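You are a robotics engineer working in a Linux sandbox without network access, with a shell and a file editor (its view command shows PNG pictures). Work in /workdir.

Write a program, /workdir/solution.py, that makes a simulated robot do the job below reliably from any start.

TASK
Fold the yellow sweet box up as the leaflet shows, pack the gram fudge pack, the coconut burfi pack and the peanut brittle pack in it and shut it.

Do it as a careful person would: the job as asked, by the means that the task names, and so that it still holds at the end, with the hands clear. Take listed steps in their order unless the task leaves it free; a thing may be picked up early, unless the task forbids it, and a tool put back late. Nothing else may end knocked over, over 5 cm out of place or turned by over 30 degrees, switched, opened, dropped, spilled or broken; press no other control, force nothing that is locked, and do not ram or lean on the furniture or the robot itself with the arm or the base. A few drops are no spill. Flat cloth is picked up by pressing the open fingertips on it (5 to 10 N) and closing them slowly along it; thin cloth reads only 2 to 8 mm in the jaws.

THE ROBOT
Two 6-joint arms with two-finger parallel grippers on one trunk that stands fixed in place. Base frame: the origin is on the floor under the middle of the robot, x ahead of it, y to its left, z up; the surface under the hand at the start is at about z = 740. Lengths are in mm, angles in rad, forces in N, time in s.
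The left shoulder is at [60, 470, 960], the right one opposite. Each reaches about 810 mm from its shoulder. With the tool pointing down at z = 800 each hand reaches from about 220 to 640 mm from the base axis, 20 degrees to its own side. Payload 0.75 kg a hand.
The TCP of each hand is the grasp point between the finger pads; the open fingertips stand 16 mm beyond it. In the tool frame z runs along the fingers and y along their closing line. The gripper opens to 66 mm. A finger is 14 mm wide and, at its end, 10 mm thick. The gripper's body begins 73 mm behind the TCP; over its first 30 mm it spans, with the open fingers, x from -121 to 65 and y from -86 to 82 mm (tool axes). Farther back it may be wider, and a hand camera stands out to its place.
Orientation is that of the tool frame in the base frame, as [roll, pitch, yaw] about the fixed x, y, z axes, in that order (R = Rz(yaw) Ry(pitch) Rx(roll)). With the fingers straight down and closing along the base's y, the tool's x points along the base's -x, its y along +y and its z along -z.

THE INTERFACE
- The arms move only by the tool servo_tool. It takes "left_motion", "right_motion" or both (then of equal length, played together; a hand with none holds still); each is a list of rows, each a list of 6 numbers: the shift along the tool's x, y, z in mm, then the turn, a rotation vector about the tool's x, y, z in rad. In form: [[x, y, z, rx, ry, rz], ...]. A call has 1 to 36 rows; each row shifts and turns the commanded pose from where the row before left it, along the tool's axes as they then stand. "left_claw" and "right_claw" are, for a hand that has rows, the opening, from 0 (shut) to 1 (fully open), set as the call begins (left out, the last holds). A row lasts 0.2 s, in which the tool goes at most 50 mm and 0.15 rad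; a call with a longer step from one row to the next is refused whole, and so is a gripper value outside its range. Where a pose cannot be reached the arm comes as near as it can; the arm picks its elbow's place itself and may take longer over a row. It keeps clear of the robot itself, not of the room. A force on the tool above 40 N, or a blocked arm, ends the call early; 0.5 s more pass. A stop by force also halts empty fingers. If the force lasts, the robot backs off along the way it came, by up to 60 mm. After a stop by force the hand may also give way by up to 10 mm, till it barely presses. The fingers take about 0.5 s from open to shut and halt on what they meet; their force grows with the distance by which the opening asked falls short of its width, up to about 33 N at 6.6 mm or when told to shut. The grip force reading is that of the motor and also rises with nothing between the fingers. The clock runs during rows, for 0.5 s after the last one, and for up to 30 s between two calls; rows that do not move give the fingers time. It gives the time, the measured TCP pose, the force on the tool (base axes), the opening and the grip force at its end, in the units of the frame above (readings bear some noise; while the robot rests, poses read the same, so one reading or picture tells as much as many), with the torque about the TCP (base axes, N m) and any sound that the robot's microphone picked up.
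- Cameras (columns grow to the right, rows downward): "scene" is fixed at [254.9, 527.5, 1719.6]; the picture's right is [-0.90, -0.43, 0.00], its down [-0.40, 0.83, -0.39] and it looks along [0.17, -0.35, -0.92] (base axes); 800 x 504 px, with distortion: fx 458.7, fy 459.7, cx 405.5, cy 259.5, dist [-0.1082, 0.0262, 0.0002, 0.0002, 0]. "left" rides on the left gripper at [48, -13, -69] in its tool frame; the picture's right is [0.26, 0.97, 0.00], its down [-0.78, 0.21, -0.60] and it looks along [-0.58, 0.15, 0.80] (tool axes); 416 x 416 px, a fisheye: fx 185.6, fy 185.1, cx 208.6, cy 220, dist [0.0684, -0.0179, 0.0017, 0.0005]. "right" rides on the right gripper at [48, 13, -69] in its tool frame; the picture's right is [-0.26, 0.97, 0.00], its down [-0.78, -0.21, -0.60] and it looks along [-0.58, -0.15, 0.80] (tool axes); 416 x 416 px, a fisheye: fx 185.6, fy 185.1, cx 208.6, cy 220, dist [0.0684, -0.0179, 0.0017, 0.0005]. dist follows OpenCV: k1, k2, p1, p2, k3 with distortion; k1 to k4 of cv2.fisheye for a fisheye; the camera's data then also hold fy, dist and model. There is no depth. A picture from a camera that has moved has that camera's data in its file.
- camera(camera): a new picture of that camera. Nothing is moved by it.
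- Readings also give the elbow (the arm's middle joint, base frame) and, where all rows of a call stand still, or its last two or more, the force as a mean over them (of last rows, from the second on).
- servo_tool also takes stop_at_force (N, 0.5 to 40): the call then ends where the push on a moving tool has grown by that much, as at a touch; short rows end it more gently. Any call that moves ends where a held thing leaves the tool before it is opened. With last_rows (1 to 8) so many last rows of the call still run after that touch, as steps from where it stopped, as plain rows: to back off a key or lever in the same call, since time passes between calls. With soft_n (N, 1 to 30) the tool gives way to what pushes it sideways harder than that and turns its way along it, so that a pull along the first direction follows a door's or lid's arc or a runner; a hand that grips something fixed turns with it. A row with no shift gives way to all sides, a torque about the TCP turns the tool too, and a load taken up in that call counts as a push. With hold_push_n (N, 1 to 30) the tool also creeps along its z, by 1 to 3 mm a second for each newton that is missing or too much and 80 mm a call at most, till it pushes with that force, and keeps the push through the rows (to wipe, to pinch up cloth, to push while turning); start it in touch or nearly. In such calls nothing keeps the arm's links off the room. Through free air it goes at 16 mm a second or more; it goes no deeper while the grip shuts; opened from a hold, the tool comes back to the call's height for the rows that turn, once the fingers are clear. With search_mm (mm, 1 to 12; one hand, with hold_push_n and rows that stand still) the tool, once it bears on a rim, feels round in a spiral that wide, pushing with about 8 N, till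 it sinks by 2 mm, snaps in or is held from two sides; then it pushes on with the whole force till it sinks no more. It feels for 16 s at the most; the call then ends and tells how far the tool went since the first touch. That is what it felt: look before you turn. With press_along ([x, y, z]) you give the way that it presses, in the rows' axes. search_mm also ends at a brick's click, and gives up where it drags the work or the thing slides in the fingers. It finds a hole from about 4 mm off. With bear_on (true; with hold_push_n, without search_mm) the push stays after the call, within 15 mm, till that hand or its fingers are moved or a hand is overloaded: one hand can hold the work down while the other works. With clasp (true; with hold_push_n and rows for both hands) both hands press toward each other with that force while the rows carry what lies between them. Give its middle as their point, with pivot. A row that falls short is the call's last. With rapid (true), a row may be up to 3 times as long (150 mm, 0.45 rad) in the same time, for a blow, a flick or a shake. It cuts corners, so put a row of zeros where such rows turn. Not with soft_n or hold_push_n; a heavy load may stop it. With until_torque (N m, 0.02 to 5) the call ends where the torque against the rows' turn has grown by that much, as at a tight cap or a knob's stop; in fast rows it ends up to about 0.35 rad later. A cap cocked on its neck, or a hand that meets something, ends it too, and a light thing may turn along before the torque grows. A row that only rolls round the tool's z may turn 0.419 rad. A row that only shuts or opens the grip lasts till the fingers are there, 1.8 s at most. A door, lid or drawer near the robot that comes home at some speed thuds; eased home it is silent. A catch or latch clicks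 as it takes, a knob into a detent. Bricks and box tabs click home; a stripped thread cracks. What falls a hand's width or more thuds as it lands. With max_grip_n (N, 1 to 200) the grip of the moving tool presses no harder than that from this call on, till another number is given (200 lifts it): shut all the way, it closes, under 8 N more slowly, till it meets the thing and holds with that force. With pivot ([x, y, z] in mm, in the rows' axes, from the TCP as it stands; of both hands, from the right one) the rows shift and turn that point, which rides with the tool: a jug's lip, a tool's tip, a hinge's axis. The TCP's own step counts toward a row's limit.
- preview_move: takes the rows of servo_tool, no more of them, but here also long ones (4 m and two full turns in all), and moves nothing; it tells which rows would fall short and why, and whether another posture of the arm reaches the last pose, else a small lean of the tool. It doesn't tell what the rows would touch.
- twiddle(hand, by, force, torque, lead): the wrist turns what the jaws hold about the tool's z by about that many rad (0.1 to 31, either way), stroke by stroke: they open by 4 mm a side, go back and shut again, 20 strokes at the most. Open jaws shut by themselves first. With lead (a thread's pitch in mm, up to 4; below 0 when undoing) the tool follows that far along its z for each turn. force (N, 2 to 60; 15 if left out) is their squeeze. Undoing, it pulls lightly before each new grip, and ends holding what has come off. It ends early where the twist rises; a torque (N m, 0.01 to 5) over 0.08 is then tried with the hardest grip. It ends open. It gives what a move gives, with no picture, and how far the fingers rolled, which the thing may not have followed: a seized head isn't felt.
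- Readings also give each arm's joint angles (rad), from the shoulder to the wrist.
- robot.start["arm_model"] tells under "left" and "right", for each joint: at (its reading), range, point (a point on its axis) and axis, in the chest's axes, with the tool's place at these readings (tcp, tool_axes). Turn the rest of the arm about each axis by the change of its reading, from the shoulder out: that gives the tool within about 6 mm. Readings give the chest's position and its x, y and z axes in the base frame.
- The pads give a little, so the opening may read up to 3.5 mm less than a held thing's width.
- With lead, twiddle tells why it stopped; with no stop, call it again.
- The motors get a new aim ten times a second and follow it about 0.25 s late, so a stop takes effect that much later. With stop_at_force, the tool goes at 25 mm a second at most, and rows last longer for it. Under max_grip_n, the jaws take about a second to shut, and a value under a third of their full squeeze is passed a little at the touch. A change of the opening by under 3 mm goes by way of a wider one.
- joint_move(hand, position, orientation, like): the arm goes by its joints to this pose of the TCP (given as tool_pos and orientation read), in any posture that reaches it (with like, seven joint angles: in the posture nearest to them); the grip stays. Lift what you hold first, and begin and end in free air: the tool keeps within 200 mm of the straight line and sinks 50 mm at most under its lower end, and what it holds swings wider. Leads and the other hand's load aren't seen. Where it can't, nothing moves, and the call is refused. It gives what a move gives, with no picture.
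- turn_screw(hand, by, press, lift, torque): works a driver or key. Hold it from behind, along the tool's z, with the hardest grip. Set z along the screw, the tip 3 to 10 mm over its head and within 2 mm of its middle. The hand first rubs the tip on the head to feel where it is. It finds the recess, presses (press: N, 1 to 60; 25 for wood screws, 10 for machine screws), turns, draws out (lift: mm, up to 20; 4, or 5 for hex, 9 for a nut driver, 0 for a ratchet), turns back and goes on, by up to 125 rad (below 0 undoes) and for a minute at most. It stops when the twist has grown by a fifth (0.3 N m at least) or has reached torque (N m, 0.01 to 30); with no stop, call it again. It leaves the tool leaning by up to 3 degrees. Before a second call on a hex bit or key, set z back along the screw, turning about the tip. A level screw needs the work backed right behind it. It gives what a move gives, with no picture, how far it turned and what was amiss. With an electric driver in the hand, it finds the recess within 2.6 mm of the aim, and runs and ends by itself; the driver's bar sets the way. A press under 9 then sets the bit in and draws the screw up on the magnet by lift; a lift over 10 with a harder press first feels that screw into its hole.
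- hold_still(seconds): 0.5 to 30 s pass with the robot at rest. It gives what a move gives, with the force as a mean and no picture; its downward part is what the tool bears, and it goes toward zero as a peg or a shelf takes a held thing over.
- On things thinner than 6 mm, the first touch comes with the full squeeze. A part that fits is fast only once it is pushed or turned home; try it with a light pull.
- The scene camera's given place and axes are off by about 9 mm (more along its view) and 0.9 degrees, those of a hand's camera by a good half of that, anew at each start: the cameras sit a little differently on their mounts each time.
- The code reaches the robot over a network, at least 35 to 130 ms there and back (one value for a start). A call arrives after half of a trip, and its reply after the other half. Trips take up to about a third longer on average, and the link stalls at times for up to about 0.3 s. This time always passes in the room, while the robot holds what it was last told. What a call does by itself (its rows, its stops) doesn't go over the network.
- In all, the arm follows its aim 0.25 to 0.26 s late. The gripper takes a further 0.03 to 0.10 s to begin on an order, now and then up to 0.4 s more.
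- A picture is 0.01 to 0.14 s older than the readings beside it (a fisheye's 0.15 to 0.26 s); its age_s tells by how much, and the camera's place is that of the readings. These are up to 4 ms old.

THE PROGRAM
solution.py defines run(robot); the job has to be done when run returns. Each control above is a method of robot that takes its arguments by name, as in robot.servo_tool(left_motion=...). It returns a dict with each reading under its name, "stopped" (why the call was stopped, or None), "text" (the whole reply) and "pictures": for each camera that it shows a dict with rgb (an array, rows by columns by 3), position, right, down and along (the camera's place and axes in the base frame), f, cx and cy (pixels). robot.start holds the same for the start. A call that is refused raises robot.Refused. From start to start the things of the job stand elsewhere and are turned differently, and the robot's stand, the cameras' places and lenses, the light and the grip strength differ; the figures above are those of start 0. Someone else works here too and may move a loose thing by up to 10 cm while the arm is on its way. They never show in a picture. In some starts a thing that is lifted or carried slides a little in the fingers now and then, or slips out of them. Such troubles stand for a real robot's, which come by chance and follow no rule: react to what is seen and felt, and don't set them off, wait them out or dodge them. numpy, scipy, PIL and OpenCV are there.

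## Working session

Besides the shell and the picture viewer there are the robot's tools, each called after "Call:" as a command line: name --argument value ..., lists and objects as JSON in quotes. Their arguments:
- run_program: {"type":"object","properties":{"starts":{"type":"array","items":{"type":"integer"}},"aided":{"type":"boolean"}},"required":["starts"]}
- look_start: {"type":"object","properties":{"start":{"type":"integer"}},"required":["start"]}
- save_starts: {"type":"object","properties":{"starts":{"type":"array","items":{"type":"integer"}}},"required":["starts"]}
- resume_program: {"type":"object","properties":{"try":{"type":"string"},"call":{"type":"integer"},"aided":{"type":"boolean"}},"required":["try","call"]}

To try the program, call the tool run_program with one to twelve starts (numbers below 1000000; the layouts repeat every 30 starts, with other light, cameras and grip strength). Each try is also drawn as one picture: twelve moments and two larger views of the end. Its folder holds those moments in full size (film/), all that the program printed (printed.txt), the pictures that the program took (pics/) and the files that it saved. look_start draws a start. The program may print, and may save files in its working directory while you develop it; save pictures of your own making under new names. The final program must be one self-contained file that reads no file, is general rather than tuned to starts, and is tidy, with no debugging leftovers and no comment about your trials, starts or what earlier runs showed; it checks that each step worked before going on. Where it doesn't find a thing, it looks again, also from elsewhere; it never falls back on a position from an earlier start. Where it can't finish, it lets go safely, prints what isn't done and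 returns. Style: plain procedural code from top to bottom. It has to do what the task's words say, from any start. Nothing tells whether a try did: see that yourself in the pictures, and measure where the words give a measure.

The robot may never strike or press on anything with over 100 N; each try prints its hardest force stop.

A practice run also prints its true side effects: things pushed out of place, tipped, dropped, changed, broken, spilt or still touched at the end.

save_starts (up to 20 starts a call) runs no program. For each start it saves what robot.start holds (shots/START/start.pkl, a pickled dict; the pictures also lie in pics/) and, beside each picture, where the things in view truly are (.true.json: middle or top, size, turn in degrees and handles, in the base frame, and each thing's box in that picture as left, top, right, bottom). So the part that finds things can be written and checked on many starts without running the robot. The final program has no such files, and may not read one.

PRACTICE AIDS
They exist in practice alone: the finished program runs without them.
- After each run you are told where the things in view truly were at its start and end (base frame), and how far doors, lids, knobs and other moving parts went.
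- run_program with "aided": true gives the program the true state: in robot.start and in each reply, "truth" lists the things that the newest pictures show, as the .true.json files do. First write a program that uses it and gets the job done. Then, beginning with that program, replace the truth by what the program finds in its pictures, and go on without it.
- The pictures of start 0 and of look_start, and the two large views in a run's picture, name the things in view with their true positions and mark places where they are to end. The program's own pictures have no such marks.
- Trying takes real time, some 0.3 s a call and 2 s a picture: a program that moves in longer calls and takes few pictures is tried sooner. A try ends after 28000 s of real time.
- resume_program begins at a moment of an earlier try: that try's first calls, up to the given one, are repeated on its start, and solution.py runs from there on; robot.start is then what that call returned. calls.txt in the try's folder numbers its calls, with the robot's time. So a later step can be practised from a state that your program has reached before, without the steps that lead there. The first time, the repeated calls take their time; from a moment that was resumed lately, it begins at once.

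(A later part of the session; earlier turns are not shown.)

Call:
run_program --starts '[10,4,1,13,17,51,25,16,6,26,14,19]' --aided true

```text
start 10: the program ran to its end; ended at 651 s after 429 calls; force stops 7, the hardest at 40 N; side effects: none; picture: runs/064_start10/film.png
truly, at the start (base frame, mm): yellow sweet box middle [264.0, 292.0, 741.0], turned -77.0 degrees; gram fudge pack middle [501.0, 97.0, 753.0], turned 174.0 degrees; yellow sweet box inside top [268.0, 293.0, 742.0], turned -77.0 degrees; coconut burfi pack middle [490.0, 23.0, 753.0], turned 169.0 degrees; peanut brittle pack middle [479.0, -51.0, 753.0], turned 173.0 degrees; yellow sweet box right inner wall middle [311.0, 86.0, 741.0], turned to 0.0 degrees (shut 90.0, open 0.0); yellow sweet box right wall top middle [302.0, 124.0, 741.0], turned to 0.0 degrees (shut 90.0, open 0.0); yellow sweet box left back ear middle [330.0, 432.0, 741.0], turned to 0.0 degrees (shut 90.0, open 0.0); yellow sweet box right outer wall middle [294.0, 162.0, 741.0], turned to 0.0 degrees (shut 90.0, open 0.0); yellow sweet box back wall middle [359.0, 314.0, 741.0], turned to -0.0 degrees (shut 90.0, open 0.0); yellow sweet box left outer wall middle [234.0, 422.0, 741.0], turned to 0.0 degrees (shut 90.0, open 0.0); yellow sweet box right front ear middle [197.0, 152.0, 741.0], turned to -0.0 degrees (shut 90.0, open 0.0); small steel tray middle [490.0, 23.0, 744.0], turned 172.0 degrees; yellow sweet box left wall top middle [225.0, 460.0, 741.0], turned to 0.0 degrees (shut 90.0, open 0.0); yellow sweet box left lid wing middle [428.0, 447.0, 741.0], turned to 0.0 degrees (shut 90.0, open 0.0); yellow sweet box lid middle [453.0, 335.0, 741.0], turned to -0.0 degrees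 (shut 90.0, open 0.0)
truly, at the end (base frame, mm): yellow sweet box middle [412.0, 376.0, 741.0], turned -99.0 degrees; gram fudge pack middle [501.0, 97.0, 753.0], turned 174.0 degrees; yellow sweet box inside top [416.0, 375.0, 742.0], turned -99.0 degrees; coconut burfi pack middle [490.0, 23.0, 753.0], turned 169.0 degrees; peanut brittle pack middle [479.0, -51.0, 753.0], turned 173.0 degrees; yellow sweet box left front ear middle [337.0, 511.0, 742.0], turned to 0.5 degrees (shut 90.0, open 0.0); orange t-shirt middle [289.0, 862.0, 778.0]; yellow sweet box left inner wall middle [446.0, 584.0, 741.0], turned to 0.2 degrees (shut 90.0, open 0.0); yellow sweet box left wall top middle [439.0, 546.0, 741.0], turned to -0.2 degrees (shut 90.0, open 0.0); yellow sweet box left lid wing middle [506.0, 476.0, 873.0], turned to -4.0 degrees (shut 90.0, open 0.0); yellow sweet box left outer wall middle [433.0, 507.0, 741.0], turned to 0.0 degrees (shut 90.0, open 0.0); blue plastic basin middle [395.0, 857.0, 765.0], turned -90.0 degrees; yellow sweet box front wall middle [316.0, 391.0, 741.0], turned to 0.1 degrees (shut 90.0, open 0.0); small steel tray middle [490.0, 23.0, 744.0], turned 172.0 degrees; yellow sweet box left back ear middle [511.0, 477.0, 774.0], turned to -37.0 degrees (shut 90.0, open 0.0); yellow sweet box tuck flap middle [495.0, 362.0, 965.0], turned to 0.1 degrees (shut 90.0, open 0.0)
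truly, parts that move: yellow sweet box right inner wall turns from 90 (shut) to 0 (open) degrees: 0 at the start, 0 to 1.2 on the way, 0.2 at the end; yellow sweet box right wall top turns from 90 (shut) to 0 (open) degrees: 0 at the start, -0.7 to 0.6 on the way, -0.2 at the end; yellow sweet box left back ear turns from 90 (shut) to 0 (open) degrees: 0 at the start, -67.4 to 0.2 on the way, -37 at the end; yellow sweet box right outer wall turns from 90 (shut) to 0 (open) degrees: 0 at the start, -2.6 to 0.8 on the way, 0 at the end; yellow sweet box back wall turns from 90 (shut) to 0 (open) degrees: -0 at the start, -0 to 136.4 on the way, 84.4 at the end; yellow sweet box left outer wall turns from 90 (shut) to 0 (open) degrees: 0 at the start, -0.1 to 0.8 on the way, 0 at the end; yellow sweet box right front ear turns from 90 (shut) to 0 (open) degrees: -0 at the start, -0 to 1.4 on the way, 0.7 at the end; yellow sweet box left wall top turns from 90 (shut) to 0 (open) degrees: 0 at the start, -0.5 to 0 on the way, -0.2 at the end
Not done: folding the box, packing it, shutting it, because the box could not be slid to where the hands reach it.

start 4: the program ran to its end; ended at 1889 s after 975 calls; force stops 0; side effects: none; picture: runs/064_start4/film.png
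truly, at the start (base frame, mm): yellow sweet box middle [316.0, 381.0, 741.0], turned -87.0 degrees; gram fudge pack middle [529.0, -73.0, 753.0], turned 24.0 degrees; yellow sweet box inside top [320.0, 381.0, 742.0], turned -87.0 degrees; coconut burfi pack middle [501.0, -3.0, 753.0], turned 19.0 degrees; peanut brittle pack middle [473.0, 67.0, 753.0], turned 23.0 degrees; small steel tray middle [501.0, -3.0, 744.0], turned 22.0 degrees; yellow sweet box right inner wall middle [328.0, 170.0, 741.0], turned to 0.0 degrees (shut 90.0, open 0.0); yellow sweet box front wall middle [219.0, 375.0, 741.0], turned to 0.0 degrees (shut 90.0, open 0.0); yellow sweet box right wall top middle [326.0, 209.0, 741.0], turned to 0.0 degrees (shut 90.0, open 0.0); yellow sweet box right front ear middle [227.0, 254.0, 741.0], turned to -0.0 degrees (shut 90.0, open 0.0); yellow sweet box right outer wall middle [323.0, 247.0, 741.0], turned to 0.0 degrees (shut 90.0, open 0.0); yellow sweet box back wall middle [413.0, 386.0, 741.0], turned to -0.0 degrees (shut 90.0, open 0.0); yellow sweet box left front ear middle [213.0, 497.0, 741.0], turned to -0.0 degrees (shut 90.0, open 0.0); yellow sweet box left outer wall middle [308.0, 514.0, 741.0], turned to 0.0 degrees (shut 90.0, open 0.0); yellow sweet box right back ear middle [419.0, 265.0, 741.0], turned to 0.0 degrees (shut 90.0, open 0.0); yellow sweet box left wall top middle [306.0, 553.0, 741.0], turned to 0.0 degrees (shut 90.0, open 0.0)
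truly, at the end (base frame, mm): yellow sweet box left wall top middle [389.0, 436.0, 814.0], turned to 94.2 degrees (shut 90.0, open 0.0); orange t-shirt middle [339.0, 862.0, 778.0]; yellow sweet box left outer wall middle [388.0, 439.0, 778.0], turned to 89.7 degrees (shut 90.0, open 0.0); yellow sweet box left lid wing middle [393.0, 429.0, 784.0], turned to 91.6 degrees (shut 90.0, open 0.0); yellow sweet box left inner wall middle [391.0, 433.0, 778.0], turned to 85.2 degrees (shut 90.0, open 0.0); small steel tray middle [501.0, -3.0, 744.0], turned 22.0 degrees; blue plastic basin middle [445.0, 857.0, 765.0], turned -90.0 degrees; yellow sweet box lid middle [426.0, 350.0, 812.0], turned to 91.0 degrees (shut 90.0, open 0.0); yellow sweet box front wall middle [367.0, 324.0, 777.0], turned to 84.9 degrees (shut 90.0, open 0.0); yellow sweet box tuck flap middle [372.0, 326.0, 776.0], turned to 88.5 degrees (shut 90.0, open 0.0); yellow sweet box back wall middle [482.0, 373.0, 778.0], turned to 91.1 degrees (shut 90.0, open 0.0); checked towel middle [543.0, 865.0, 769.0]
truly, parts that move: yellow sweet box right inner wall turns from 90 (shut) to 0 (open) degrees: 0 at the start, 0 to 109.5 on the way, 89.8 at the end; yellow sweet box front wall turns from 90 (shut) to 0 (open) degrees: 0 at the start, 0 to 145.2 on the way, 84.9 at the end; yellow sweet box right wall top turns from 90 (shut) to 0 (open) degrees: 0 at the start, -0.7 to 96.2 on the way, 89.7 at the end; yellow sweet box right front ear turns from 90 (shut) to 0 (open) degrees: -0 at the start, -14.7 to 165.3 on the way, 89.5 at the end; yellow sweet box right outer wall turns from 90 (shut) to 0 (open) degrees: 0 at the start, -6.7 to 90.9 on the way, 89.6 at the end; yellow sweet box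 back wall turns from 90 (shut) to 0 (open) degrees: -0 at the start, -0 to 91.1 on the way, 91.1 at the end; yellow sweet box left front ear turns from 90 (shut) to 0 (open) degrees: -0 at the start, -14.7 to 151.3 on the way, 89.5 at the end; yellow sweet box left outer wall turns from 90 (shut) to 0 (open) degrees: 0 at the start, -0.7 to 91.6 on the way, 89.7 at the end

start 1: the program ran to its end; ended at 1837 s after 951 calls; force stops 0; side effects: none; picture: runs/064_start1/film.png
truly, at the start (base frame, mm): yellow sweet box middle [346.0, 372.0, 741.0], turned -59.0 degrees; gram fudge pack middle [346.0, 28.0, 753.0], turned -136.0 degrees; yellow sweet box inside top [350.0, 374.0, 742.0], turned -59.0 degrees; coconut burfi pack middle [397.0, -27.0, 753.0], turned -141.0 degrees; peanut brittle pack middle [447.0, -83.0, 753.0], turned -137.0 degrees; yellow sweet box front wall middle [264.0, 321.0, 741.0], turned to 0.0 degrees (shut 90.0, open 0.0); yellow sweet box right outer wall middle [416.0, 258.0, 741.0], turned to 0.0 degrees (shut 90.0, open 0.0); small steel tray middle [397.0, -27.0, 744.0], turned -138.0 degrees; yellow sweet box right front ear middle [328.0, 218.0, 741.0], turned to -0.0 degrees (shut 90.0, open 0.0); yellow sweet box back wall middle [430.0, 423.0, 741.0], turned to -0.0 degrees (shut 90.0, open 0.0); yellow sweet box right wall top middle [437.0, 224.0, 741.0], turned to 0.0 degrees (shut 90.0, open 0.0); yellow sweet box right back ear middle [492.0, 318.0, 741.0], turned to 0.0 degrees (shut 90.0, open 0.0); yellow sweet box left outer wall middle [277.0, 485.0, 741.0], turned to -0.0 degrees (shut 90.0, open 0.0); yellow sweet box left front ear middle [201.0, 425.0, 741.0], turned to -0.0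 degrees (shut 90.0, open 0.0); yellow sweet box right inner wall middle [457.0, 192.0, 741.0], turned to 0.0 degrees (shut 90.0, open 0.0); yellow sweet box left back ear middle [365.0, 526.0, 741.0], turned to 0.0 degrees (shut 90.0, open 0.0)
truly, at the end (base frame, mm): yellow sweet box left wall top middle [391.0, 444.0, 813.0], turned to 95.3 degrees (shut 90.0, open 0.0); small steel tray middle [398.0, -33.0, 744.0], turned -138.0 degrees; orange t-shirt middle [338.0, 862.0, 778.0]; yellow sweet box left outer wall middle [390.0, 447.0, 778.0], turned to 89.7 degrees (shut 90.0, open 0.0); yellow sweet box left lid wing middle [394.0, 438.0, 785.0], turned to 90.3 degrees (shut 90.0, open 0.0); blue plastic basin middle [445.0, 857.0, 765.0], turned -90.0 degrees; yellow sweet box lid middle [432.0, 359.0, 812.0], turned to 90.7 degrees (shut 90.0, open 0.0); yellow sweet box tuck flap middle [378.0, 334.0, 777.0], turned to 88.9 degrees (shut 90.0, open 0.0); yellow sweet box front wall middle [374.0, 331.0, 777.0], turned to 85.1 degrees (shut 90.0, open 0.0); yellow sweet box back wall middle [486.0, 385.0, 778.0], turned to 91.1 degrees (shut 90.0, open 0.0); checked towel middle [543.0, 865.0, 769.0]
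truly, parts that move: yellow sweet box front wall turns from 90 (shut) to 0 (open) degrees: 0 at the start, 0 to 146.5 on the way, 85.1 at the end; yellow sweet box right outer wall turns from 90 (shut) to 0 (open) degrees: 0 at the start, -1.3 to 90.9 on the way, 89.6 at the end; yellow sweet box right front ear turns from 90 (shut) to 0 (open) degrees: -0 at the start, -18.8 to 165.2 on the way, 89.5 at the end; yellow sweet box back wall turns from 90 (shut) to 0 (open) degrees: -0 at the start, -0.1 to 91.1 on the way, 91.1 at the end; yellow sweet box right wall top turns from 90 (shut) to 0 (open) degrees: 0 at the start, -0.7 to 96 on the way, 91.7 at the end; yellow sweet box right back ear turns from 90 (shut) to 0 (open) degrees: 0 at the start, -70.9 to 145.4 on the way, 89.6 at the end; yellow sweet box left outer wall turns from 90 (shut) to 0 (open) degrees: -0 at the start, -0.6 to 91.2 on the way, 89.7 at the end; yellow sweet box left front ear turns from 90 (shut) to 0 (open) degrees: -0 at the start, -18.8 to 156 on the way, 89.5 at the end

start 13: the program ran to its end; ended at 1769 s after 878 calls; force stops 0; side effects: none; picture: runs/064_start13/film.png
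truly, at the start (base frame, mm): yellow sweet box middle [346.0, 309.0, 741.0], turned -99.0 degrees; gram fudge pack middle [476.0, 49.0, 753.0], turned -146.0 degrees; yellow sweet box inside top [350.0, 309.0, 742.0], turned -99.0 degrees; coconut burfi pack middle [516.0, -14.0, 753.0], turned -151.0 degrees; peanut brittle pack middle [556.0, -78.0, 753.0], turned -147.0 degrees; yellow sweet box back wall middle [443.0, 294.0, 741.0], turned to -0.0 degrees (shut 90.0, open 0.0); yellow sweet box right inner wall middle [314.0, 101.0, 741.0], turned to 0.0 degrees (shut 90.0, open 0.0); yellow sweet box right outer wall middle [326.0, 178.0, 741.0], turned to 0.0 degrees (shut 90.0, open 0.0); yellow sweet box right back ear middle [422.0, 174.0, 741.0], turned to 0.0 degrees (shut 90.0, open 0.0); yellow sweet box front wall middle [250.0, 325.0, 741.0], turned to 0.0 degrees (shut 90.0, open 0.0); yellow sweet box right wall top middle [320.0, 139.0, 741.0], turned to 0.0 degrees (shut 90.0, open 0.0); yellow sweet box left back ear middle [460.0, 415.0, 741.0], turned to 0.0 degrees (shut 90.0, open 0.0); yellow sweet box left outer wall middle [367.0, 441.0, 741.0], turned to -0.0 degrees (shut 90.0, open 0.0); yellow sweet box lid middle [538.0, 279.0, 741.0], turned to -0.0 degrees (shut 90.0, open 0.0); yellow sweet box right front ear middle [233.0, 204.0, 741.0], turned to -0.0 degrees (shut 90.0, open 0.0); yellow sweet box right lid wing middle [520.0, 166.0, 741.0], turned to 0.0 degrees (shut 90.0, open 0.0)
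truly, at the end (base frame, mm): yellow sweet box middle [420.0, 367.0, 741.0], turned -66.0 degrees; yellow sweet box left wall top middle [382.0, 453.0, 814.0], turned to 95.0 degrees (shut 90.0, open 0.0); yellow sweet box left outer wall middle [381.0, 456.0, 778.0], turned to 89.7 degrees (shut 90.0, open 0.0); yellow sweet box left lid wing middle [386.0, 446.0, 784.0], turned to 92.8 degrees (shut 90.0, open 0.0); orange t-shirt middle [339.0, 862.0, 778.0]; small steel tray middle [516.0, -14.0, 744.0], turned -148.0 degrees; yellow sweet box lid middle [420.0, 367.0, 812.0], turned to 91.0 degrees (shut 90.0, open 0.0); blue plastic basin middle [445.0, 857.0, 765.0], turned -90.0 degrees; yellow sweet box front wall middle [361.0, 341.0, 777.0], turned to 85.1 degrees (shut 90.0, open 0.0); yellow sweet box tuck flap middle [366.0, 343.0, 776.0], turned to 88.5 degrees (shut 90.0, open 0.0); yellow sweet box back wall middle [476.0, 392.0, 778.0], turned to 91.0 degrees (shut 90.0, open 0.0); checked towel middle [543.0, 865.0, 769.0]; yellow sweet box right wall top middle [459.0, 281.0, 814.0], turned to 93.2 degrees (shut 90.0, open 0.0)
truly, parts that move: yellow sweet box back wall turns from 90 (shut) to 0 (open) degrees: -0 at the start, -0 to 135 on the way, 91 at the end; yellow sweet box right inner wall turns from 90 (shut) to 0 (open) degrees: 0 at the start, 0 to 109.7 on the way, 86.2 at the end; yellow sweet box right outer wall turns from 90 (shut) to 0 (open) degrees: 0 at the start, -2.2 to 91.1 on the way, 89.6 at the end; yellow sweet box right back ear turns from 90 (shut) to 0 (open) degrees: 0 at the start, -64.9 to 150.9 on the way, 89.6 at the end; yellow sweet box front wall turns from 90 (shut) to 0 (open) degrees: 0 at the start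, 0 to 145.1 on the way, 85.1 at the end; yellow sweet box right wall top turns from 90 (shut) to 0 (open) degrees: 0 at the start, -0.6 to 96 on the way, 93.2 at the end; yellow sweet box left back ear turns from 90 (shut) to 0 (open) degrees: 0 at the start, -64.9 to 158.2 on the way, 89.6 at the end; yellow sweet box left outer wall turns from 90 (shut) to 0 (open) degrees: -0 at the start, -0.5 to 93.1 on the way, 89.7 at the end

start 17: the program ran to its end; ended at 1775 s after 860 calls; force stops 1, the hardest at 40 N; side effects: none; picture: runs/064_start17/film.png
truly, at the start (base frame, mm): yellow sweet box middle [259.0, 339.0, 741.0], turned -78.0 degrees; gram fudge pack middle [484.0, -121.0, 753.0], turned 28.0 degrees; yellow sweet box inside top [263.0, 340.0, 742.0], turned -78.0 degrees; coconut burfi pack middle [451.0, -54.0, 753.0], turned 23.0 degrees; peanut brittle pack middle [419.0, 14.0, 753.0], turned 27.0 degrees; yellow sweet box back wall middle [355.0, 360.0, 741.0], turned to -0.0 degrees (shut 90.0, open 0.0); small steel tray middle [451.0, -54.0, 744.0], turned 26.0 degrees; yellow sweet box right inner wall middle [304.0, 133.0, 741.0], turned to 0.0 degrees (shut 90.0, open 0.0); yellow sweet box left back ear middle [327.0, 479.0, 741.0], turned to 0.0 degrees (shut 90.0, open 0.0); yellow sweet box left outer wall middle [231.0, 470.0, 741.0], turned to 0.0 degrees (shut 90.0, open 0.0); yellow sweet box lid middle [449.0, 380.0, 741.0], turned to -0.0 degrees (shut 90.0, open 0.0); yellow sweet box right wall top middle [296.0, 171.0, 741.0], turned to 0.0 degrees (shut 90.0, open 0.0); yellow sweet box left lid wing middle [425.0, 493.0, 741.0], turned to 0.0 degrees (shut 90.0, open 0.0); yellow sweet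 box right back ear middle [379.0, 241.0, 741.0], turned to 0.0 degrees (shut 90.0, open 0.0); yellow sweet box left wall top middle [223.0, 508.0, 741.0], turned to 0.0 degrees (shut 90.0, open 0.0); yellow sweet box front wall middle [165.0, 319.0, 741.0], turned to 0.0 degrees (shut 90.0, open 0.0)
truly, at the end (base frame, mm): orange t-shirt middle [289.0, 812.0, 778.0]; yellow sweet box left wall top middle [346.0, 427.0, 814.0], turned to 95.0 degrees (shut 90.0, open 0.0); yellow sweet box left outer wall middle [345.0, 430.0, 778.0], turned to 89.7 degrees (shut 90.0, open 0.0); small steel tray middle [451.0, -55.0, 744.0], turned 26.0 degrees; yellow sweet box left inner wall middle [347.0, 424.0, 778.0], turned to 84.4 degrees (shut 90.0, open 0.0); yellow sweet box left lid wing middle [350.0, 420.0, 784.0], turned to 93.7 degrees (shut 90.0, open 0.0); blue plastic basin middle [395.0, 807.0, 765.0], turned -90.0 degrees; yellow sweet box lid middle [389.0, 343.0, 812.0], turned to 91.0 degrees (shut 90.0, open 0.0); checked towel middle [493.0, 815.0, 769.0]; yellow sweet box back wall middle [443.0, 371.0, 778.0], turned to 91.1 degrees (shut 90.0, open 0.0); yellow sweet box tuck flap middle [336.0, 316.0, 776.0], turned to 88.5 degrees (shut 90.0, open 0.0); yellow sweet box front wall middle [331.0, 314.0, 777.0], turned to 85.2 degrees (shut 90.0, open 0.0); yellow sweet box right wall top middle [432.0, 259.0, 814.0], turned to 93.0 degrees (shut 90.0, open 0.0)
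truly, parts that move: yellow sweet box back wall turns from 90 (shut) to 0 (open) degrees: -0 at the start, -0.1 to 91.1 on the way, 91.1 at the end; yellow sweet box right inner wall turns from 90 (shut) to 0 (open) degrees: 0 at the start, 0 to 109.3 on the way, 86.4 at the end; yellow sweet box left back ear turns from 90 (shut) to 0 (open) degrees: 0 at the start, -68.9 to 159.9 on the way, 89.6 at the end; yellow sweet box left outer wall turns from 90 (shut) to 0 (open) degrees: 0 at the start, -0.4 to 90.7 on the way, 89.7 at the end; yellow sweet box lid turns from 90 (shut) to 0 (open) degrees: -0 at the start, -39.6 to 91 on the way, 91 at the end; yellow sweet box right wall top turns from 90 (shut) to 0 (open) degrees: 0 at the start, -0.6 to 96 on the way, 93 at the end; yellow sweet box left lid wing turns from 90 (shut) to 0 (open) degrees: 0 at the start, -42.3 to 160 on the way, 93.7 at the end; yellow sweet box right back ear turns from 90 (shut) to 0 (open) degrees: 0 at the start, -71.8 to 153.3 on the way, 89.6 at the end

start 51: the program ran to its end; ended at 1816 s after 886 calls; force stops 0; side effects: none; picture: runs/064_start51/film.png
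truly, at the start (base frame, mm): yellow sweet box middle [284.0, 322.0, 741.0], turned -106.0 degrees; gram fudge pack middle [403.0, -14.0, 753.0], turned -102.0 degrees; yellow sweet box inside top [288.0, 321.0, 742.0], turned -106.0 degrees; coconut burfi pack middle [476.0, -33.0, 753.0], turned -107.0 degrees; peanut brittle pack middle [549.0, -52.0, 753.0], turned -103.0 degrees; small steel tray middle [476.0, -33.0, 744.0], turned -104.0 degrees; yellow sweet box back wall middle [378.0, 295.0, 741.0], turned to -0.0 degrees (shut 90.0, open 0.0); yellow sweet box left back ear middle [411.0, 412.0, 741.0], turned to 0.0 degrees (shut 90.0, open 0.0); yellow sweet box left outer wall middle [322.0, 450.0, 741.0], turned to -0.0 degrees (shut 90.0, open 0.0); yellow sweet box left wall top middle [333.0, 488.0, 741.0], turned to 0.0 degrees (shut 90.0, open 0.0); yellow sweet box right inner wall middle [225.0, 120.0, 741.0], turned to 0.0 degrees (shut 90.0, open 0.0); yellow sweet box right lid wing middle [438.0, 157.0, 741.0], turned to 0.0 degrees (shut 90.0, open 0.0); yellow sweet box front wall middle [191.0, 350.0, 741.0], turned to 0.0 degrees (shut 90.0, open 0.0); yellow sweet box right back ear middle [342.0, 178.0, 741.0], turned to 0.0 degrees (shut 90.0, open 0.0); yellow sweet box left front ear middle [227.0, 466.0, 741.0], turned to -0.0 degrees (shut 90.0, open 0.0); yellow sweet box lid middle [470.0, 267.0, 741.0], turned to -0.0 degrees (shut 90.0, open 0.0)
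truly, at the end (base frame, mm): orange t-shirt middle [289.0, 812.0, 778.0]; yellow sweet box left wall top middle [389.0, 440.0, 813.0], turned to 95.3 degrees (shut 90.0, open 0.0); yellow sweet box left outer wall middle [388.0, 442.0, 778.0], turned to 89.7 degrees (shut 90.0, open 0.0); yellow sweet box left lid wing middle [393.0, 432.0, 784.0], turned to 91.9 degrees (shut 90.0, open 0.0); yellow sweet box left inner wall middle [390.0, 437.0, 778.0], turned to 84.1 degrees (shut 90.0, open 0.0); blue plastic basin middle [395.0, 807.0, 765.0], turned -90.0 degrees; small steel tray middle [480.0, -35.0, 744.0], turned -105.0 degrees; checked towel middle [493.0, 815.0, 769.0]; yellow sweet box lid middle [429.0, 354.0, 812.0], turned to 90.9 degrees (shut 90.0, open 0.0); yellow sweet box front wall middle [371.0, 327.0, 777.0], turned to 85.1 degrees (shut 90.0, open 0.0); yellow sweet box tuck flap middle [376.0, 329.0, 777.0], turned to 88.6 degrees (shut 90.0, open 0.0); yellow sweet box back wall middle [484.0, 380.0, 778.0], turned to 91.1 degrees (shut 90.0, open 0.0)
truly, parts that move: yellow sweet box back wall turns from 90 (shut) to 0 (open) degrees: -0 at the start, -0.1 to 91.1 on the way, 91.1 at the end; yellow sweet box left back ear turns from 90 (shut) to 0 (open) degrees: 0 at the start, -74 to 157.1 on the way, 89.6 at the end; yellow sweet box left outer wall turns from 90 (shut) to 0 (open) degrees: -0 at the start, -0.9 to 90.6 on the way, 89.7 at the end; yellow sweet box left wall top turns from 90 (shut) to 0 (open) degrees: 0 at the start, -0.3 to 100.6 on the way, 95.3 at the end; yellow sweet box right inner wall turns from 90 (shut) to 0 (open) degrees: 0 at the start, 0 to 109.2 on the way, 85.7 at the end; yellow sweet box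 right lid wing turns from 90 (shut) to 0 (open) degrees: 0 at the start, -1 to 152.9 on the way, 89.2 at the end; yellow sweet box front wall turns from 90 (shut) to 0 (open) degrees: 0 at the start, 0 to 148.7 on the way, 85.1 at the end; yellow sweet box right back ear turns from 90 (shut) to 0 (open) degrees: 0 at the start, -74 to 155.2 on the way, 89.6 at the end

start 25: the program ran to its end; ended at 1290 s after 718 calls; force stops 1, the hardest at 40 N; side effects: none; picture: runs/064_start25/film.png
truly, at the start (base frame, mm): yellow sweet box middle [369.0, 338.0, 741.0], turned -116.0 degrees; gram fudge pack middle [553.0, -5.0, 753.0], turned 93.0 degrees; yellow sweet box inside top [373.0, 336.0, 742.0], turned -116.0 degrees; coconut burfi pack middle [478.0, -7.0, 753.0], turned 88.0 degrees; peanut brittle pack middle [403.0, -8.0, 753.0], turned 92.0 degrees; yellow sweet box left outer wall middle [427.0, 458.0, 741.0], turned to 0.0 degrees (shut 90.0, open 0.0); yellow sweet box left front ear middle [336.0, 489.0, 741.0], turned to -0.0 degrees (shut 90.0, open 0.0); yellow sweet box left wall top middle [444.0, 493.0, 741.0], turned to 0.0 degrees (shut 90.0, open 0.0); yellow sweet box left inner wall middle [461.0, 528.0, 741.0], turned to 0.0 degrees (shut 90.0, open 0.0); yellow sweet box front wall middle [282.0, 380.0, 741.0], turned to 0.0 degrees (shut 90.0, open 0.0); yellow sweet box left back ear middle [508.0, 406.0, 741.0], turned to 0.0 degrees (shut 90.0, open 0.0); yellow sweet box right inner wall middle [277.0, 148.0, 741.0], turned to 0.0 degrees (shut 90.0, open 0.0); yellow sweet box back wall middle [457.0, 295.0, 741.0], turned to -0.0 degrees (shut 90.0, open 0.0); yellow sweet box right wall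 top middle [294.0, 182.0, 741.0], turned to 0.0 degrees (shut 90.0, open 0.0); small steel tray middle [478.0, -7.0, 744.0], turned 91.0 degrees; yellow sweet box left lid wing middle [594.0, 356.0, 741.0], turned to 0.0 degrees (shut 90.0, open 0.0)
truly, at the end (base frame, mm): yellow sweet box middle [472.0, 318.0, 741.0], turned -93.0 degrees; gram fudge pack middle [554.0, -9.0, 753.0], turned 93.0 degrees; yellow sweet box inside top [476.0, 318.0, 742.0], turned -93.0 degrees; coconut burfi pack middle [479.0, -10.0, 753.0], turned 88.0 degrees; peanut brittle pack middle [404.0, -11.0, 753.0], turned 92.0 degrees; orange t-shirt middle [338.0, 812.0, 778.0]; yellow sweet box left wall top middle [479.0, 458.0, 802.0], turned to 34.9 degrees (shut 90.0, open 0.0); small steel tray middle [479.0, -10.0, 744.0], turned 91.0 degrees; blue plastic basin middle [445.0, 807.0, 765.0], turned -90.0 degrees; yellow sweet box left inner wall middle [477.0, 425.0, 816.0], turned to 74.1 degrees (shut 90.0, open 0.0); yellow sweet box left front ear middle [438.0, 414.0, 779.0], turned to 88.5 degrees (shut 90.0, open 0.0); yellow sweet box left outer wall middle [478.0, 437.0, 770.0], turned to 53.2 degrees (shut 90.0, open 0.0); yellow sweet box left lid wing middle [560.0, 429.0, 872.0], turned to -3.2 degrees (shut 90.0, open 0.0); checked towel middle [543.0, 815.0, 769.0]; yellow sweet box left back ear middle [515.0, 412.0, 779.0], turned to 87.3 degrees (shut 90.0, open 0.0); yellow sweet box front wall middle [407.0, 321.0, 777.0], turned to 82.9 degrees (shut 90.0, open 0.0)
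truly, parts that move: yellow sweet box left outer wall turns from 90 (shut) to 0 (open) degrees: 0 at the start, -0.7 to 94 on the way, 53.2 at the end; yellow sweet box left front ear turns from 90 (shut) to 0 (open) degrees: -0 at the start, -9.6 to 149.5 on the way, 88.5 at the end; yellow sweet box left wall top turns from 90 (shut) to 0 (open) degrees: 0 at the start, -0.2 to 66.4 on the way, 34.9 at the end; yellow sweet box left inner wall turns from 90 (shut) to 0 (open) degrees: 0 at the start, 0 to 123.4 on the way, 74.1 at the end; yellow sweet box front wall turns from 90 (shut) to 0 (open) degrees: 0 at the start, 0 to 142.8 on the way, 82.9 at the end; yellow sweet box left back ear turns from 90 (shut) to 0 (open) degrees: 0 at the start, -66 to 150 on the way, 87.3 at the end; yellow sweet box right inner wall turns from 90 (shut) to 0 (open) degrees: 0 at the start, 0 to 1.3 on the way, 0.1 at the end; yellow sweet box back wall turns from 90 (shut) to 0 (open) degrees: -0 at the start, -0.1 to 88.6 on the way, 82.7 at the end
Not done: folding the box, packing it, shutting it, because a side wall does not stay folded.

start 16: the program ran to its end; ended at 1858 s after 969 calls; force stops 1, the hardest at 40 N; side effects: none; picture: runs/064_start16/film.png
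truly, at the start (base frame, mm): yellow sweet box middle [414.0, 272.0, 741.0], turned -85.0 degrees; gram fudge pack middle [582.0, -118.0, 753.0], turned 118.0 degrees; yellow sweet box inside top [418.0, 272.0, 742.0], turned -85.0 degrees; coconut burfi pack middle [514.0, -151.0, 753.0], turned 113.0 degrees; peanut brittle pack middle [447.0, -184.0, 753.0], turned 117.0 degrees; yellow sweet box right inner wall middle [433.0, 62.0, 741.0], turned to 0.0 degrees (shut 90.0, open 0.0); yellow sweet box right front ear middle [330.0, 142.0, 741.0], turned to -0.0 degrees (shut 90.0, open 0.0); small steel tray middle [514.0, -151.0, 744.0], turned 116.0 degrees; yellow sweet box right wall top middle [430.0, 100.0, 741.0], turned to 0.0 degrees (shut 90.0, open 0.0); yellow sweet box front wall middle [317.0, 263.0, 741.0], turned to 0.0 degrees (shut 90.0, open 0.0); yellow sweet box right outer wall middle [426.0, 139.0, 741.0], turned to 0.0 degrees (shut 90.0, open 0.0); yellow sweet box right back ear middle [521.0, 159.0, 741.0], turned to 0.0 degrees (shut 90.0, open 0.0); yellow sweet box left front ear middle [307.0, 384.0, 741.0], turned to -0.0 degrees (shut 90.0, open 0.0); yellow sweet box back wall middle [511.0, 281.0, 741.0], turned to 0.0 degrees (shut 90.0, open 0.0); yellow sweet box left outer wall middle [402.0, 405.0, 741.0], turned to 0.0 degrees (shut 90.0, open 0.0); yellow sweet box left wall top middle [398.0, 444.0, 741.0], turned to 0.0 degrees (shut 90.0, open 0.0)
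truly, at the end (base frame, mm): yellow sweet box left wall top middle [385.0, 443.0, 813.0], turned to 95.1 degrees (shut 90.0, open 0.0); orange t-shirt middle [439.0, 762.0, 778.0]; yellow sweet box left outer wall middle [384.0, 446.0, 778.0], turned to 89.7 degrees (shut 90.0, open 0.0); yellow sweet box left lid wing middle [389.0, 437.0, 784.0], turned to 89.9 degrees (shut 90.0, open 0.0); yellow sweet box left inner wall middle [386.0, 440.0, 778.0], turned to 84.3 degrees (shut 90.0, open 0.0); small steel tray middle [514.0, -151.0, 744.0], turned 116.0 degrees; yellow sweet box lid middle [428.0, 359.0, 812.0], turned to 91.1 degrees (shut 90.0, open 0.0); yellow sweet box front wall middle [371.0, 330.0, 777.0], turned to 85.8 degrees (shut 90.0, open 0.0); blue plastic basin middle [545.0, 757.0, 765.0], turned -90.0 degrees; yellow sweet box back wall middle [482.0, 386.0, 778.0], turned to 91.0 degrees (shut 90.0, open 0.0); yellow sweet box right wall top middle [470.0, 274.0, 814.0], turned to 93.4 degrees (shut 90.0, open 0.0)
truly, parts that move: yellow sweet box right inner wall turns from 90 (shut) to 0 (open) degrees: 0 at the start, 0 to 109.1 on the way, 86 at the end; yellow sweet box right front ear turns from 90 (shut) to 0 (open) degrees: -0 at the start, -8.8 to 166 on the way, 89.5 at the end; yellow sweet box right wall top turns from 90 (shut) to 0 (open) degrees: 0 at the start, -0.5 to 95.3 on the way, 93.4 at the end; yellow sweet box front wall turns from 90 (shut) to 0 (open) degrees: 0 at the start, -0.1 to 142.4 on the way, 85.8 at the end; yellow sweet box right outer wall turns from 90 (shut) to 0 (open) degrees: 0 at the start, -3.8 to 91.2 on the way, 89.6 at the end; yellow sweet box right back ear turns from 90 (shut) to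 0 (open) degrees: 0 at the start, -61.2 to 154.4 on the way, 89.5 at the end; yellow sweet box left front ear turns from 90 (shut) to 0 (open) degrees: -0 at the start, -8.8 to 151.8 on the way, 89.5 at the end; yellow sweet box back wall turns from 90 (shut) to 0 (open) degrees: 0 at the start, 0 to 91.1 on the way, 91 at the end

start 6: the program ran to its end; ended at 1335 s after 741 calls; force stops 4, the hardest at 40 N; side effects: none; picture: runs/064_start6/film.png
truly, at the start (base frame, mm): yellow sweet box middle [422.0, 254.0, 741.0], turned -50.0 degrees; gram fudge pack middle [482.0, -92.0, 753.0], turned -95.0 degrees; yellow sweet box inside top [425.0, 257.0, 742.0], turned -50.0 degrees; coconut burfi pack middle [557.0, -101.0, 753.0], turned -100.0 degrees; peanut brittle pack middle [631.0, -110.0, 753.0], turned -96.0 degrees; yellow sweet box front wall middle [347.0, 192.0, 741.0], turned to 0.0 degrees (shut 90.0, open 0.0); yellow sweet box left front ear middle [270.0, 286.0, 741.0], turned to -0.0 degrees (shut 90.0, open 0.0); yellow sweet box right front ear middle [426.0, 99.0, 741.0], turned to -0.0 degrees (shut 90.0, open 0.0); yellow sweet box left outer wall middle [336.0, 357.0, 741.0], turned to -0.0 degrees (shut 90.0, open 0.0); yellow sweet box right outer wall middle [508.0, 152.0, 741.0], turned to 0.0 degrees (shut 90.0, open 0.0); yellow sweet box back wall middle [497.0, 317.0, 741.0], turned to -0.0 degrees (shut 90.0, open 0.0); yellow sweet box left wall top middle [311.0, 386.0, 741.0], turned to 0.0 degrees (shut 90.0, open 0.0); yellow sweet box right wall top middle [533.0, 122.0, 741.0], turned to 0.0 degrees (shut 90.0, open 0.0); yellow sweet box left back ear middle [418.0, 409.0, 741.0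], turned to 0.0 degrees (shut 90.0, open 0.0); yellow sweet box right back ear middle [574.0, 222.0, 741.0], turned to 0.0 degrees (shut 90.0, open 0.0); yellow sweet box left inner wall middle [287.0, 416.0, 741.0], turned to 0.0 degrees (shut 90.0, open 0.0)
truly, at the end (base frame, mm): yellow sweet box middle [423.0, 268.0, 743.0], turned -86.0 degrees; gram fudge pack middle [482.0, -92.0, 753.0], turned -95.0 degrees; yellow sweet box inside top [427.0, 268.0, 744.0], turned -86.0 degrees; coconut burfi pack middle [557.0, -101.0, 753.0], turned -100.0 degrees; peanut brittle pack middle [631.0, -110.0, 753.0], turned -96.0 degrees; orange t-shirt middle [389.0, 712.0, 778.0]; yellow sweet box left wall top middle [414.0, 403.0, 805.0], turned to 33.2 degrees (shut 90.0, open 0.0); blue plastic basin middle [495.0, 707.0, 765.0], turned -90.0 degrees; small steel tray middle [557.0, -101.0, 744.0], turned -97.0 degrees; yellow sweet box left inner wall middle [416.0, 369.0, 818.0], turned to 74.1 degrees (shut 90.0, open 0.0); yellow sweet box left lid wing middle [493.0, 389.0, 873.0], turned to -4.1 degrees (shut 90.0, open 0.0); yellow sweet box left front ear middle [380.0, 361.0, 778.0], turned to 87.8 degrees (shut 90.0, open 0.0); yellow sweet box left outer wall middle [415.0, 384.0, 772.0], turned to 58.2 degrees (shut 90.0, open 0.0); yellow sweet box right inner wall middle [437.0, 57.0, 741.0], turned to 1.1 degrees (shut 90.0, open 0.0); yellow sweet box left back ear middle [453.0, 365.0, 778.0], turned to 88.9 degrees (shut 90.0, open 0.0); yellow sweet box right wall top middle [435.0, 95.0, 741.0], turned to 1.3 degrees (shut 90.0, open 0.0)
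truly, parts that move: yellow sweet box front wall turns from 90 (shut) to 0 (open) degrees: 0 at the start, -0.1 to 144.3 on the way, 85.1 at the end; yellow sweet box left front ear turns from 90 (shut) to 0 (open) degrees: -0 at the start, -12.6 to 148.4 on the way, 87.8 at the end; yellow sweet box right front ear turns from 90 (shut) to 0 (open) degrees: -0 at the start, -12.6 to 1.3 on the way, -0.3 at the end; yellow sweet box left outer wall turns from 90 (shut) to 0 (open) degrees: -0 at the start, -1.4 to 102.3 on the way, 58.2 at the end; yellow sweet box right outer wall turns from 90 (shut) to 0 (open) degrees: 0 at the start, -21.9 to 1.9 on the way, -3.3 at the end; yellow sweet box back wall turns from 90 (shut) to 0 (open) degrees: -0 at the start, -0.1 to 90.9 on the way, 85.7 at the end; yellow sweet box left wall top turns from 90 (shut) to 0 (open) degrees: 0 at the start, -0.2 to 58.9 on the way, 33.2 at the end; yellow sweet box right wall top turns from 90 (shut) to 0 (open) degrees: 0 at the start, -1 to 8.6 on the way, 1.3 at the end
Not done: folding the box, packing it, shutting it, because a side wall does not stay folded.

start 26: the program ran to its end; ended at 1968 s after 984 calls; force stops 1, the hardest at 40 N; side effects: none; picture: runs/064_start26/film.png
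truly, at the start (base frame, mm): yellow sweet box middle [346.0, 380.0, 741.0], turned -78.0 degrees; gram fudge pack middle [457.0, -81.0, 753.0], turned -59.0 degrees; yellow sweet box inside top [350.0, 381.0, 742.0], turned -78.0 degrees; coconut burfi pack middle [523.0, -45.0, 753.0], turned -64.0 degrees; peanut brittle pack middle [589.0, -9.0, 753.0], turned -60.0 degrees; small steel tray middle [523.0, -45.0, 744.0], turned -61.0 degrees; yellow sweet box back wall middle [442.0, 401.0, 741.0], turned to 0.0 degrees (shut 90.0, open 0.0); yellow sweet box right inner wall middle [391.0, 174.0, 741.0], turned to 0.0 degrees (shut 90.0, open 0.0); yellow sweet box front wall middle [251.0, 359.0, 741.0], turned to 0.0 degrees (shut 90.0, open 0.0); yellow sweet box right outer wall middle [375.0, 249.0, 741.0], turned to 0.0 degrees (shut 90.0, open 0.0); yellow sweet box right back ear middle [466.0, 281.0, 741.0], turned to 0.0 degrees (shut 90.0, open 0.0); yellow sweet box left outer wall middle [318.0, 511.0, 741.0], turned to 0.0 degrees (shut 90.0, open 0.0); yellow sweet box left back ear middle [415.0, 519.0, 741.0], turned to 0.0 degrees (shut 90.0, open 0.0); yellow sweet box right front ear middle [278.0, 241.0, 741.0], turned to -0.0 degrees (shut 90.0, open 0.0); yellow sweet box right wall top middle [383.0, 211.0, 741.0], turned to 0.0 degrees (shut 90.0, open 0.0); yellow sweet box lid middle [536.0, 421.0, 741.0], turned to 0.0 degrees (shut 90.0, open 0.0)
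truly, at the end (base frame, mm): yellow sweet box left wall top middle [385.0, 444.0, 813.0], turned to 95.4 degrees (shut 90.0, open 0.0); orange t-shirt middle [388.0, 812.0, 778.0]; yellow sweet box left outer wall middle [384.0, 447.0, 778.0], turned to 89.7 degrees (shut 90.0, open 0.0); yellow sweet box left lid wing middle [389.0, 438.0, 784.0], turned to 90.9 degrees (shut 90.0, open 0.0); small steel tray middle [523.0, -45.0, 744.0], turned -61.0 degrees; yellow sweet box lid middle [426.0, 359.0, 812.0], turned to 91.0 degrees (shut 90.0, open 0.0); blue plastic basin middle [495.0, 807.0, 765.0], turned -90.0 degrees; yellow sweet box front wall middle [368.0, 331.0, 777.0], turned to 85.2 degrees (shut 90.0, open 0.0); yellow sweet box tuck flap middle [373.0, 334.0, 776.0], turned to 88.5 degrees (shut 90.0, open 0.0); yellow sweet box back wall middle [481.0, 385.0, 778.0], turned to 91.1 degrees (shut 90.0, open 0.0); checked towel middle [593.0, 815.0, 769.0]
truly, parts that move: yellow sweet box back wall turns from 90 (shut) to 0 (open) degrees: 0 at the start, -0.1 to 91.1 on the way, 91.1 at the end; yellow sweet box right inner wall turns from 90 (shut) to 0 (open) degrees: 0 at the start, 0 to 109.4 on the way, 86 at the end; yellow sweet box front wall turns from 90 (shut) to 0 (open) degrees: 0 at the start, 0 to 147.6 on the way, 85.2 at the end; yellow sweet box right outer wall turns from 90 (shut) to 0 (open) degrees: 0 at the start, -1.4 to 90.5 on the way, 89.7 at the end; yellow sweet box right back ear turns from 90 (shut) to 0 (open) degrees: 0 at the start, -70.1 to 152.3 on the way, 89.6 at the end; yellow sweet box left outer wall turns from 90 (shut) to 0 (open) degrees: 0 at the start, -0.9 to 90.5 on the way, 89.7 at the end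; yellow sweet box left back ear turns from 90 (shut) to 0 (open) degrees: 0 at the start, -70.1 to 150.1 on the way, 89.6 at the end; yellow sweet box right front ear turns from 90 (shut) to 0 (open) degrees: -0 at the start, -21.7 to 165.1 on the way, 89.7 at the end

start 14: the program ran to its end; ended at 1853 s after 961 calls; force stops 1, the hardest at 40 N; side effects: none; picture: runs/064_start14/film.png
truly, at the start (base frame, mm): yellow sweet box middle [442.0, 289.0, 741.0], turned -58.0 degrees; gram fudge pack middle [587.0, -238.0, 753.0], turned 24.0 degrees; yellow sweet box inside top [445.0, 291.0, 742.0], turned -58.0 degrees; coconut burfi pack middle [558.0, -168.0, 753.0], turned 19.0 degrees; peanut brittle pack middle [530.0, -99.0, 753.0], turned 23.0 degrees; yellow sweet box front wall middle [360.0, 237.0, 741.0], turned to 0.0 degrees (shut 90.0, open 0.0); yellow sweet box right front ear middle [425.0, 135.0, 741.0], turned to -0.0 degrees (shut 90.0, open 0.0); yellow sweet box right outer wall middle [513.0, 176.0, 741.0], turned to 0.0 degrees (shut 90.0, open 0.0); yellow sweet box left front ear middle [296.0, 341.0, 741.0], turned to -0.0 degrees (shut 90.0, open 0.0); yellow sweet box right wall top middle [534.0, 143.0, 741.0], turned to 0.0 degrees (shut 90.0, open 0.0); yellow sweet box left outer wall middle [371.0, 402.0, 741.0], turned to -0.0 degrees (shut 90.0, open 0.0); yellow sweet box right inner wall middle [554.0, 110.0, 741.0], turned to 0.0 degrees (shut 90.0, open 0.0); yellow sweet box back wall middle [524.0, 341.0, 741.0], turned to -0.0 degrees (shut 90.0, open 0.0); yellow sweet box right back ear middle [588.0, 237.0, 741.0], turned to 0.0 degrees (shut 90.0, open 0.0); yellow sweet box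 left wall top middle [350.0, 435.0, 741.0], turned to 0.0 degrees (shut 90.0, open 0.0); yellow sweet box left back ear middle [458.0, 443.0, 741.0], turned to 0.0 degrees (shut 90.0, open 0.0)
truly, at the end (base frame, mm): yellow sweet box middle [351.0, 183.0, 741.0], turned 63.0 degrees; gram fudge pack middle [587.0, -238.0, 753.0], turned 24.0 degrees; yellow sweet box inside top [347.0, 185.0, 742.0], turned 63.0 degrees; coconut burfi pack middle [558.0, -168.0, 753.0], turned 19.0 degrees; peanut brittle pack middle [530.0, -99.0, 753.0], turned 23.0 degrees; orange t-shirt middle [439.0, 712.0, 778.0]; small steel tray middle [558.0, -168.0, 744.0], turned 22.0 degrees; yellow sweet box left wall top middle [307.0, 99.0, 813.0], turned to 95.5 degrees (shut 90.0, open 0.0); yellow sweet box left lid wing middle [275.0, 124.0, 876.0], turned to 89.8 degrees (shut 90.0, open 0.0); yellow sweet box left front ear middle [340.0, 83.0, 778.0], turned to 89.5 degrees (shut 90.0, open 0.0); yellow sweet box right lid wing middle [343.0, 316.0, 874.0], turned to 0.0 degrees (shut 90.0, open 0.0); yellow sweet box left outer wall middle [306.0, 97.0, 778.0], turned to 89.6 degrees (shut 90.0, open 0.0); yellow sweet box left inner wall middle [309.0, 102.0, 777.0], turned to 83.9 degrees (shut 90.0, open 0.0); yellow sweet box left back ear middle [277.0, 115.0, 777.0], turned to 89.6 degrees (shut 90.0, open 0.0); blue plastic basin middle [545.0, 707.0, 765.0], turned -90.0 degrees; yellow sweet box front wall middle [408.0, 154.0, 777.0], turned to 85.3 degrees (shut 90.0, open 0.0)
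truly, parts that move: yellow sweet box front wall turns from 90 (shut) to 0 (open) degrees: 0 at the start, -0.7 to 145.7 on the way, 85.3 at the end; yellow sweet box right front ear turns from 90 (shut) to 0 (open) degrees: -0 at the start, -16.7 to 164.9 on the way, 88.2 at the end; yellow sweet box right outer wall turns from 90 (shut) to 0 (open) degrees: 0 at the start, -1.5 to 90.5 on the way, 89.3 at the end; yellow sweet box left front ear turns from 90 (shut) to 0 (open) degrees: -0 at the start, -16.7 to 149.1 on the way, 89.5 at the end; yellow sweet box right wall top turns from 90 (shut) to 0 (open) degrees: 0 at the start, -0.6 to 59.9 on the way, 33.7 at the end; yellow sweet box left outer wall turns from 90 (shut) to 0 (open) degrees: -0 at the start, -0 to 91.6 on the way, 89.6 at the end; yellow sweet box right inner wall turns from 90 (shut) to 0 (open) degrees: 0 at the start, 0 to 123.6 on the way, 74.3 at the end; yellow sweet box back wall turns from 90 (shut) to 0 (open) degrees: -0 at the start, -0 to 89.6 on the way, 89 at the end
Not done: folding the box, packing it, shutting it, because a side wall does not stay folded.

start 19: the program ran to its end; ended at 1628 s after 813 calls; force stops 0; side effects: none; picture: runs/064_start19/film.png
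truly, at the start (base frame, mm): yellow sweet box middle [357.0, 259.0, 741.0], turned -105.0 degrees; gram fudge pack middle [562.0, -88.0, 753.0], turned -159.0 degrees; yellow sweet box inside top [361.0, 258.0, 742.0], turned -105.0 degrees; coconut burfi pack middle [586.0, -159.0, 753.0], turned -164.0 degrees; peanut brittle pack middle [609.0, -231.0, 753.0], turned -160.0 degrees; yellow sweet box back wall middle [452.0, 233.0, 741.0], turned to -0.0 degrees (shut 90.0, open 0.0); yellow sweet box left back ear middle [482.0, 351.0, 741.0], turned to 0.0 degrees (shut 90.0, open 0.0); yellow sweet box left outer wall middle [392.0, 388.0, 741.0], turned to -0.0 degrees (shut 90.0, open 0.0); yellow sweet box lid middle [544.0, 208.0, 741.0], turned to -0.0 degrees (shut 90.0, open 0.0); yellow sweet box left wall top middle [403.0, 425.0, 741.0], turned to 0.0 degrees (shut 90.0, open 0.0); yellow sweet box left lid wing middle [575.0, 319.0, 741.0], turned to 0.0 degrees (shut 90.0, open 0.0); yellow sweet box front wall middle [264.0, 284.0, 741.0], turned to 0.0 degrees (shut 90.0, open 0.0); yellow sweet box right back ear middle [418.0, 116.0, 741.0], turned to 0.0 degrees (shut 90.0, open 0.0); yellow sweet box left inner wall middle [413.0, 463.0, 741.0], turned to 0.0 degrees (shut 90.0, open 0.0); yellow sweet box left front ear middle [297.0, 402.0, 741.0], turned to -0.0 degrees (shut 90.0, open 0.0); yellow sweet box right outer wall middle [322.0, 130.0, 741.0], turned to 0.0 degrees (shut 90.0, open 0.0)
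truly, at the end (base frame, mm): yellow sweet box middle [354.0, 189.0, 741.0], turned 65.0 degrees; gram fudge pack middle [562.0, -88.0, 753.0], turned -159.0 degrees; yellow sweet box inside top [351.0, 191.0, 742.0], turned 65.0 degrees; coconut burfi pack middle [586.0, -159.0, 753.0], turned -164.0 degrees; peanut brittle pack middle [609.0, -231.0, 753.0], turned -160.0 degrees; orange t-shirt middle [388.0, 712.0, 778.0]; blue plastic basin middle [495.0, 707.0, 765.0], turned -90.0 degrees; yellow sweet box right lid wing middle [338.0, 323.0, 874.0], turned to 0.0 degrees (shut 90.0, open 0.0); yellow sweet box left wall top middle [315.0, 104.0, 814.0], turned to 95.1 degrees (shut 90.0, open 0.0); yellow sweet box left lid wing middle [277.0, 128.0, 877.0], turned to 88.1 degrees (shut 90.0, open 0.0); yellow sweet box left front ear middle [348.0, 88.0, 778.0], turned to 89.6 degrees (shut 90.0, open 0.0); small steel tray middle [586.0, -159.0, 744.0], turned -161.0 degrees; yellow sweet box left outer wall middle [313.0, 101.0, 778.0], turned to 89.6 degrees (shut 90.0, open 0.0); yellow sweet box left inner wall middle [316.0, 107.0, 778.0], turned to 84.3 degrees (shut 90.0, open 0.0); yellow sweet box left back ear middle [282.0, 119.0, 777.0], turned to 89.5 degrees (shut 90.0, open 0.0); yellow sweet box right wall top middle [414.0, 318.0, 801.0], turned to 36.8 degrees (shut 90.0, open 0.0)
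truly, parts that move: yellow sweet box back wall turns from 90 (shut) to 0 (open) degrees: -0 at the start, -0 to 88.4 on the way, 87 at the end; yellow sweet box left back ear turns from 90 (shut) to 0 (open) degrees: 0 at the start, -67 to 156.6 on the way, 89.5 at the end; yellow sweet box left outer wall turns from 90 (shut) to 0 (open) degrees: -0 at the start, -0 to 90.7 on the way, 89.6 at the end; yellow sweet box lid turns from 90 (shut) to 0 (open) degrees: -0 at the start, -37.3 to 9.8 on the way, -3 at the end; yellow sweet box left wall top turns from 90 (shut) to 0 (open) degrees: 0 at the start, -0.2 to 100.5 on the way, 95.1 at the end; yellow sweet box left lid wing turns from 90 (shut) to 0 (open) degrees: 0 at the start, -42.4 to 150.7 on the way, 88.1 at the end; yellow sweet box front wall turns from 90 (shut) to 0 (open) degrees: 0 at the start, 0 to 147.8 on the way, 85.3 at the end; yellow sweet box right back ear turns from 90 (shut) to 0 (open) degrees: 0 at the start, -67 to 149.1 on the way, 89.5 at the end
Not done: folding the box, packing it, shutting it, because a side wall does not stay folded.
```

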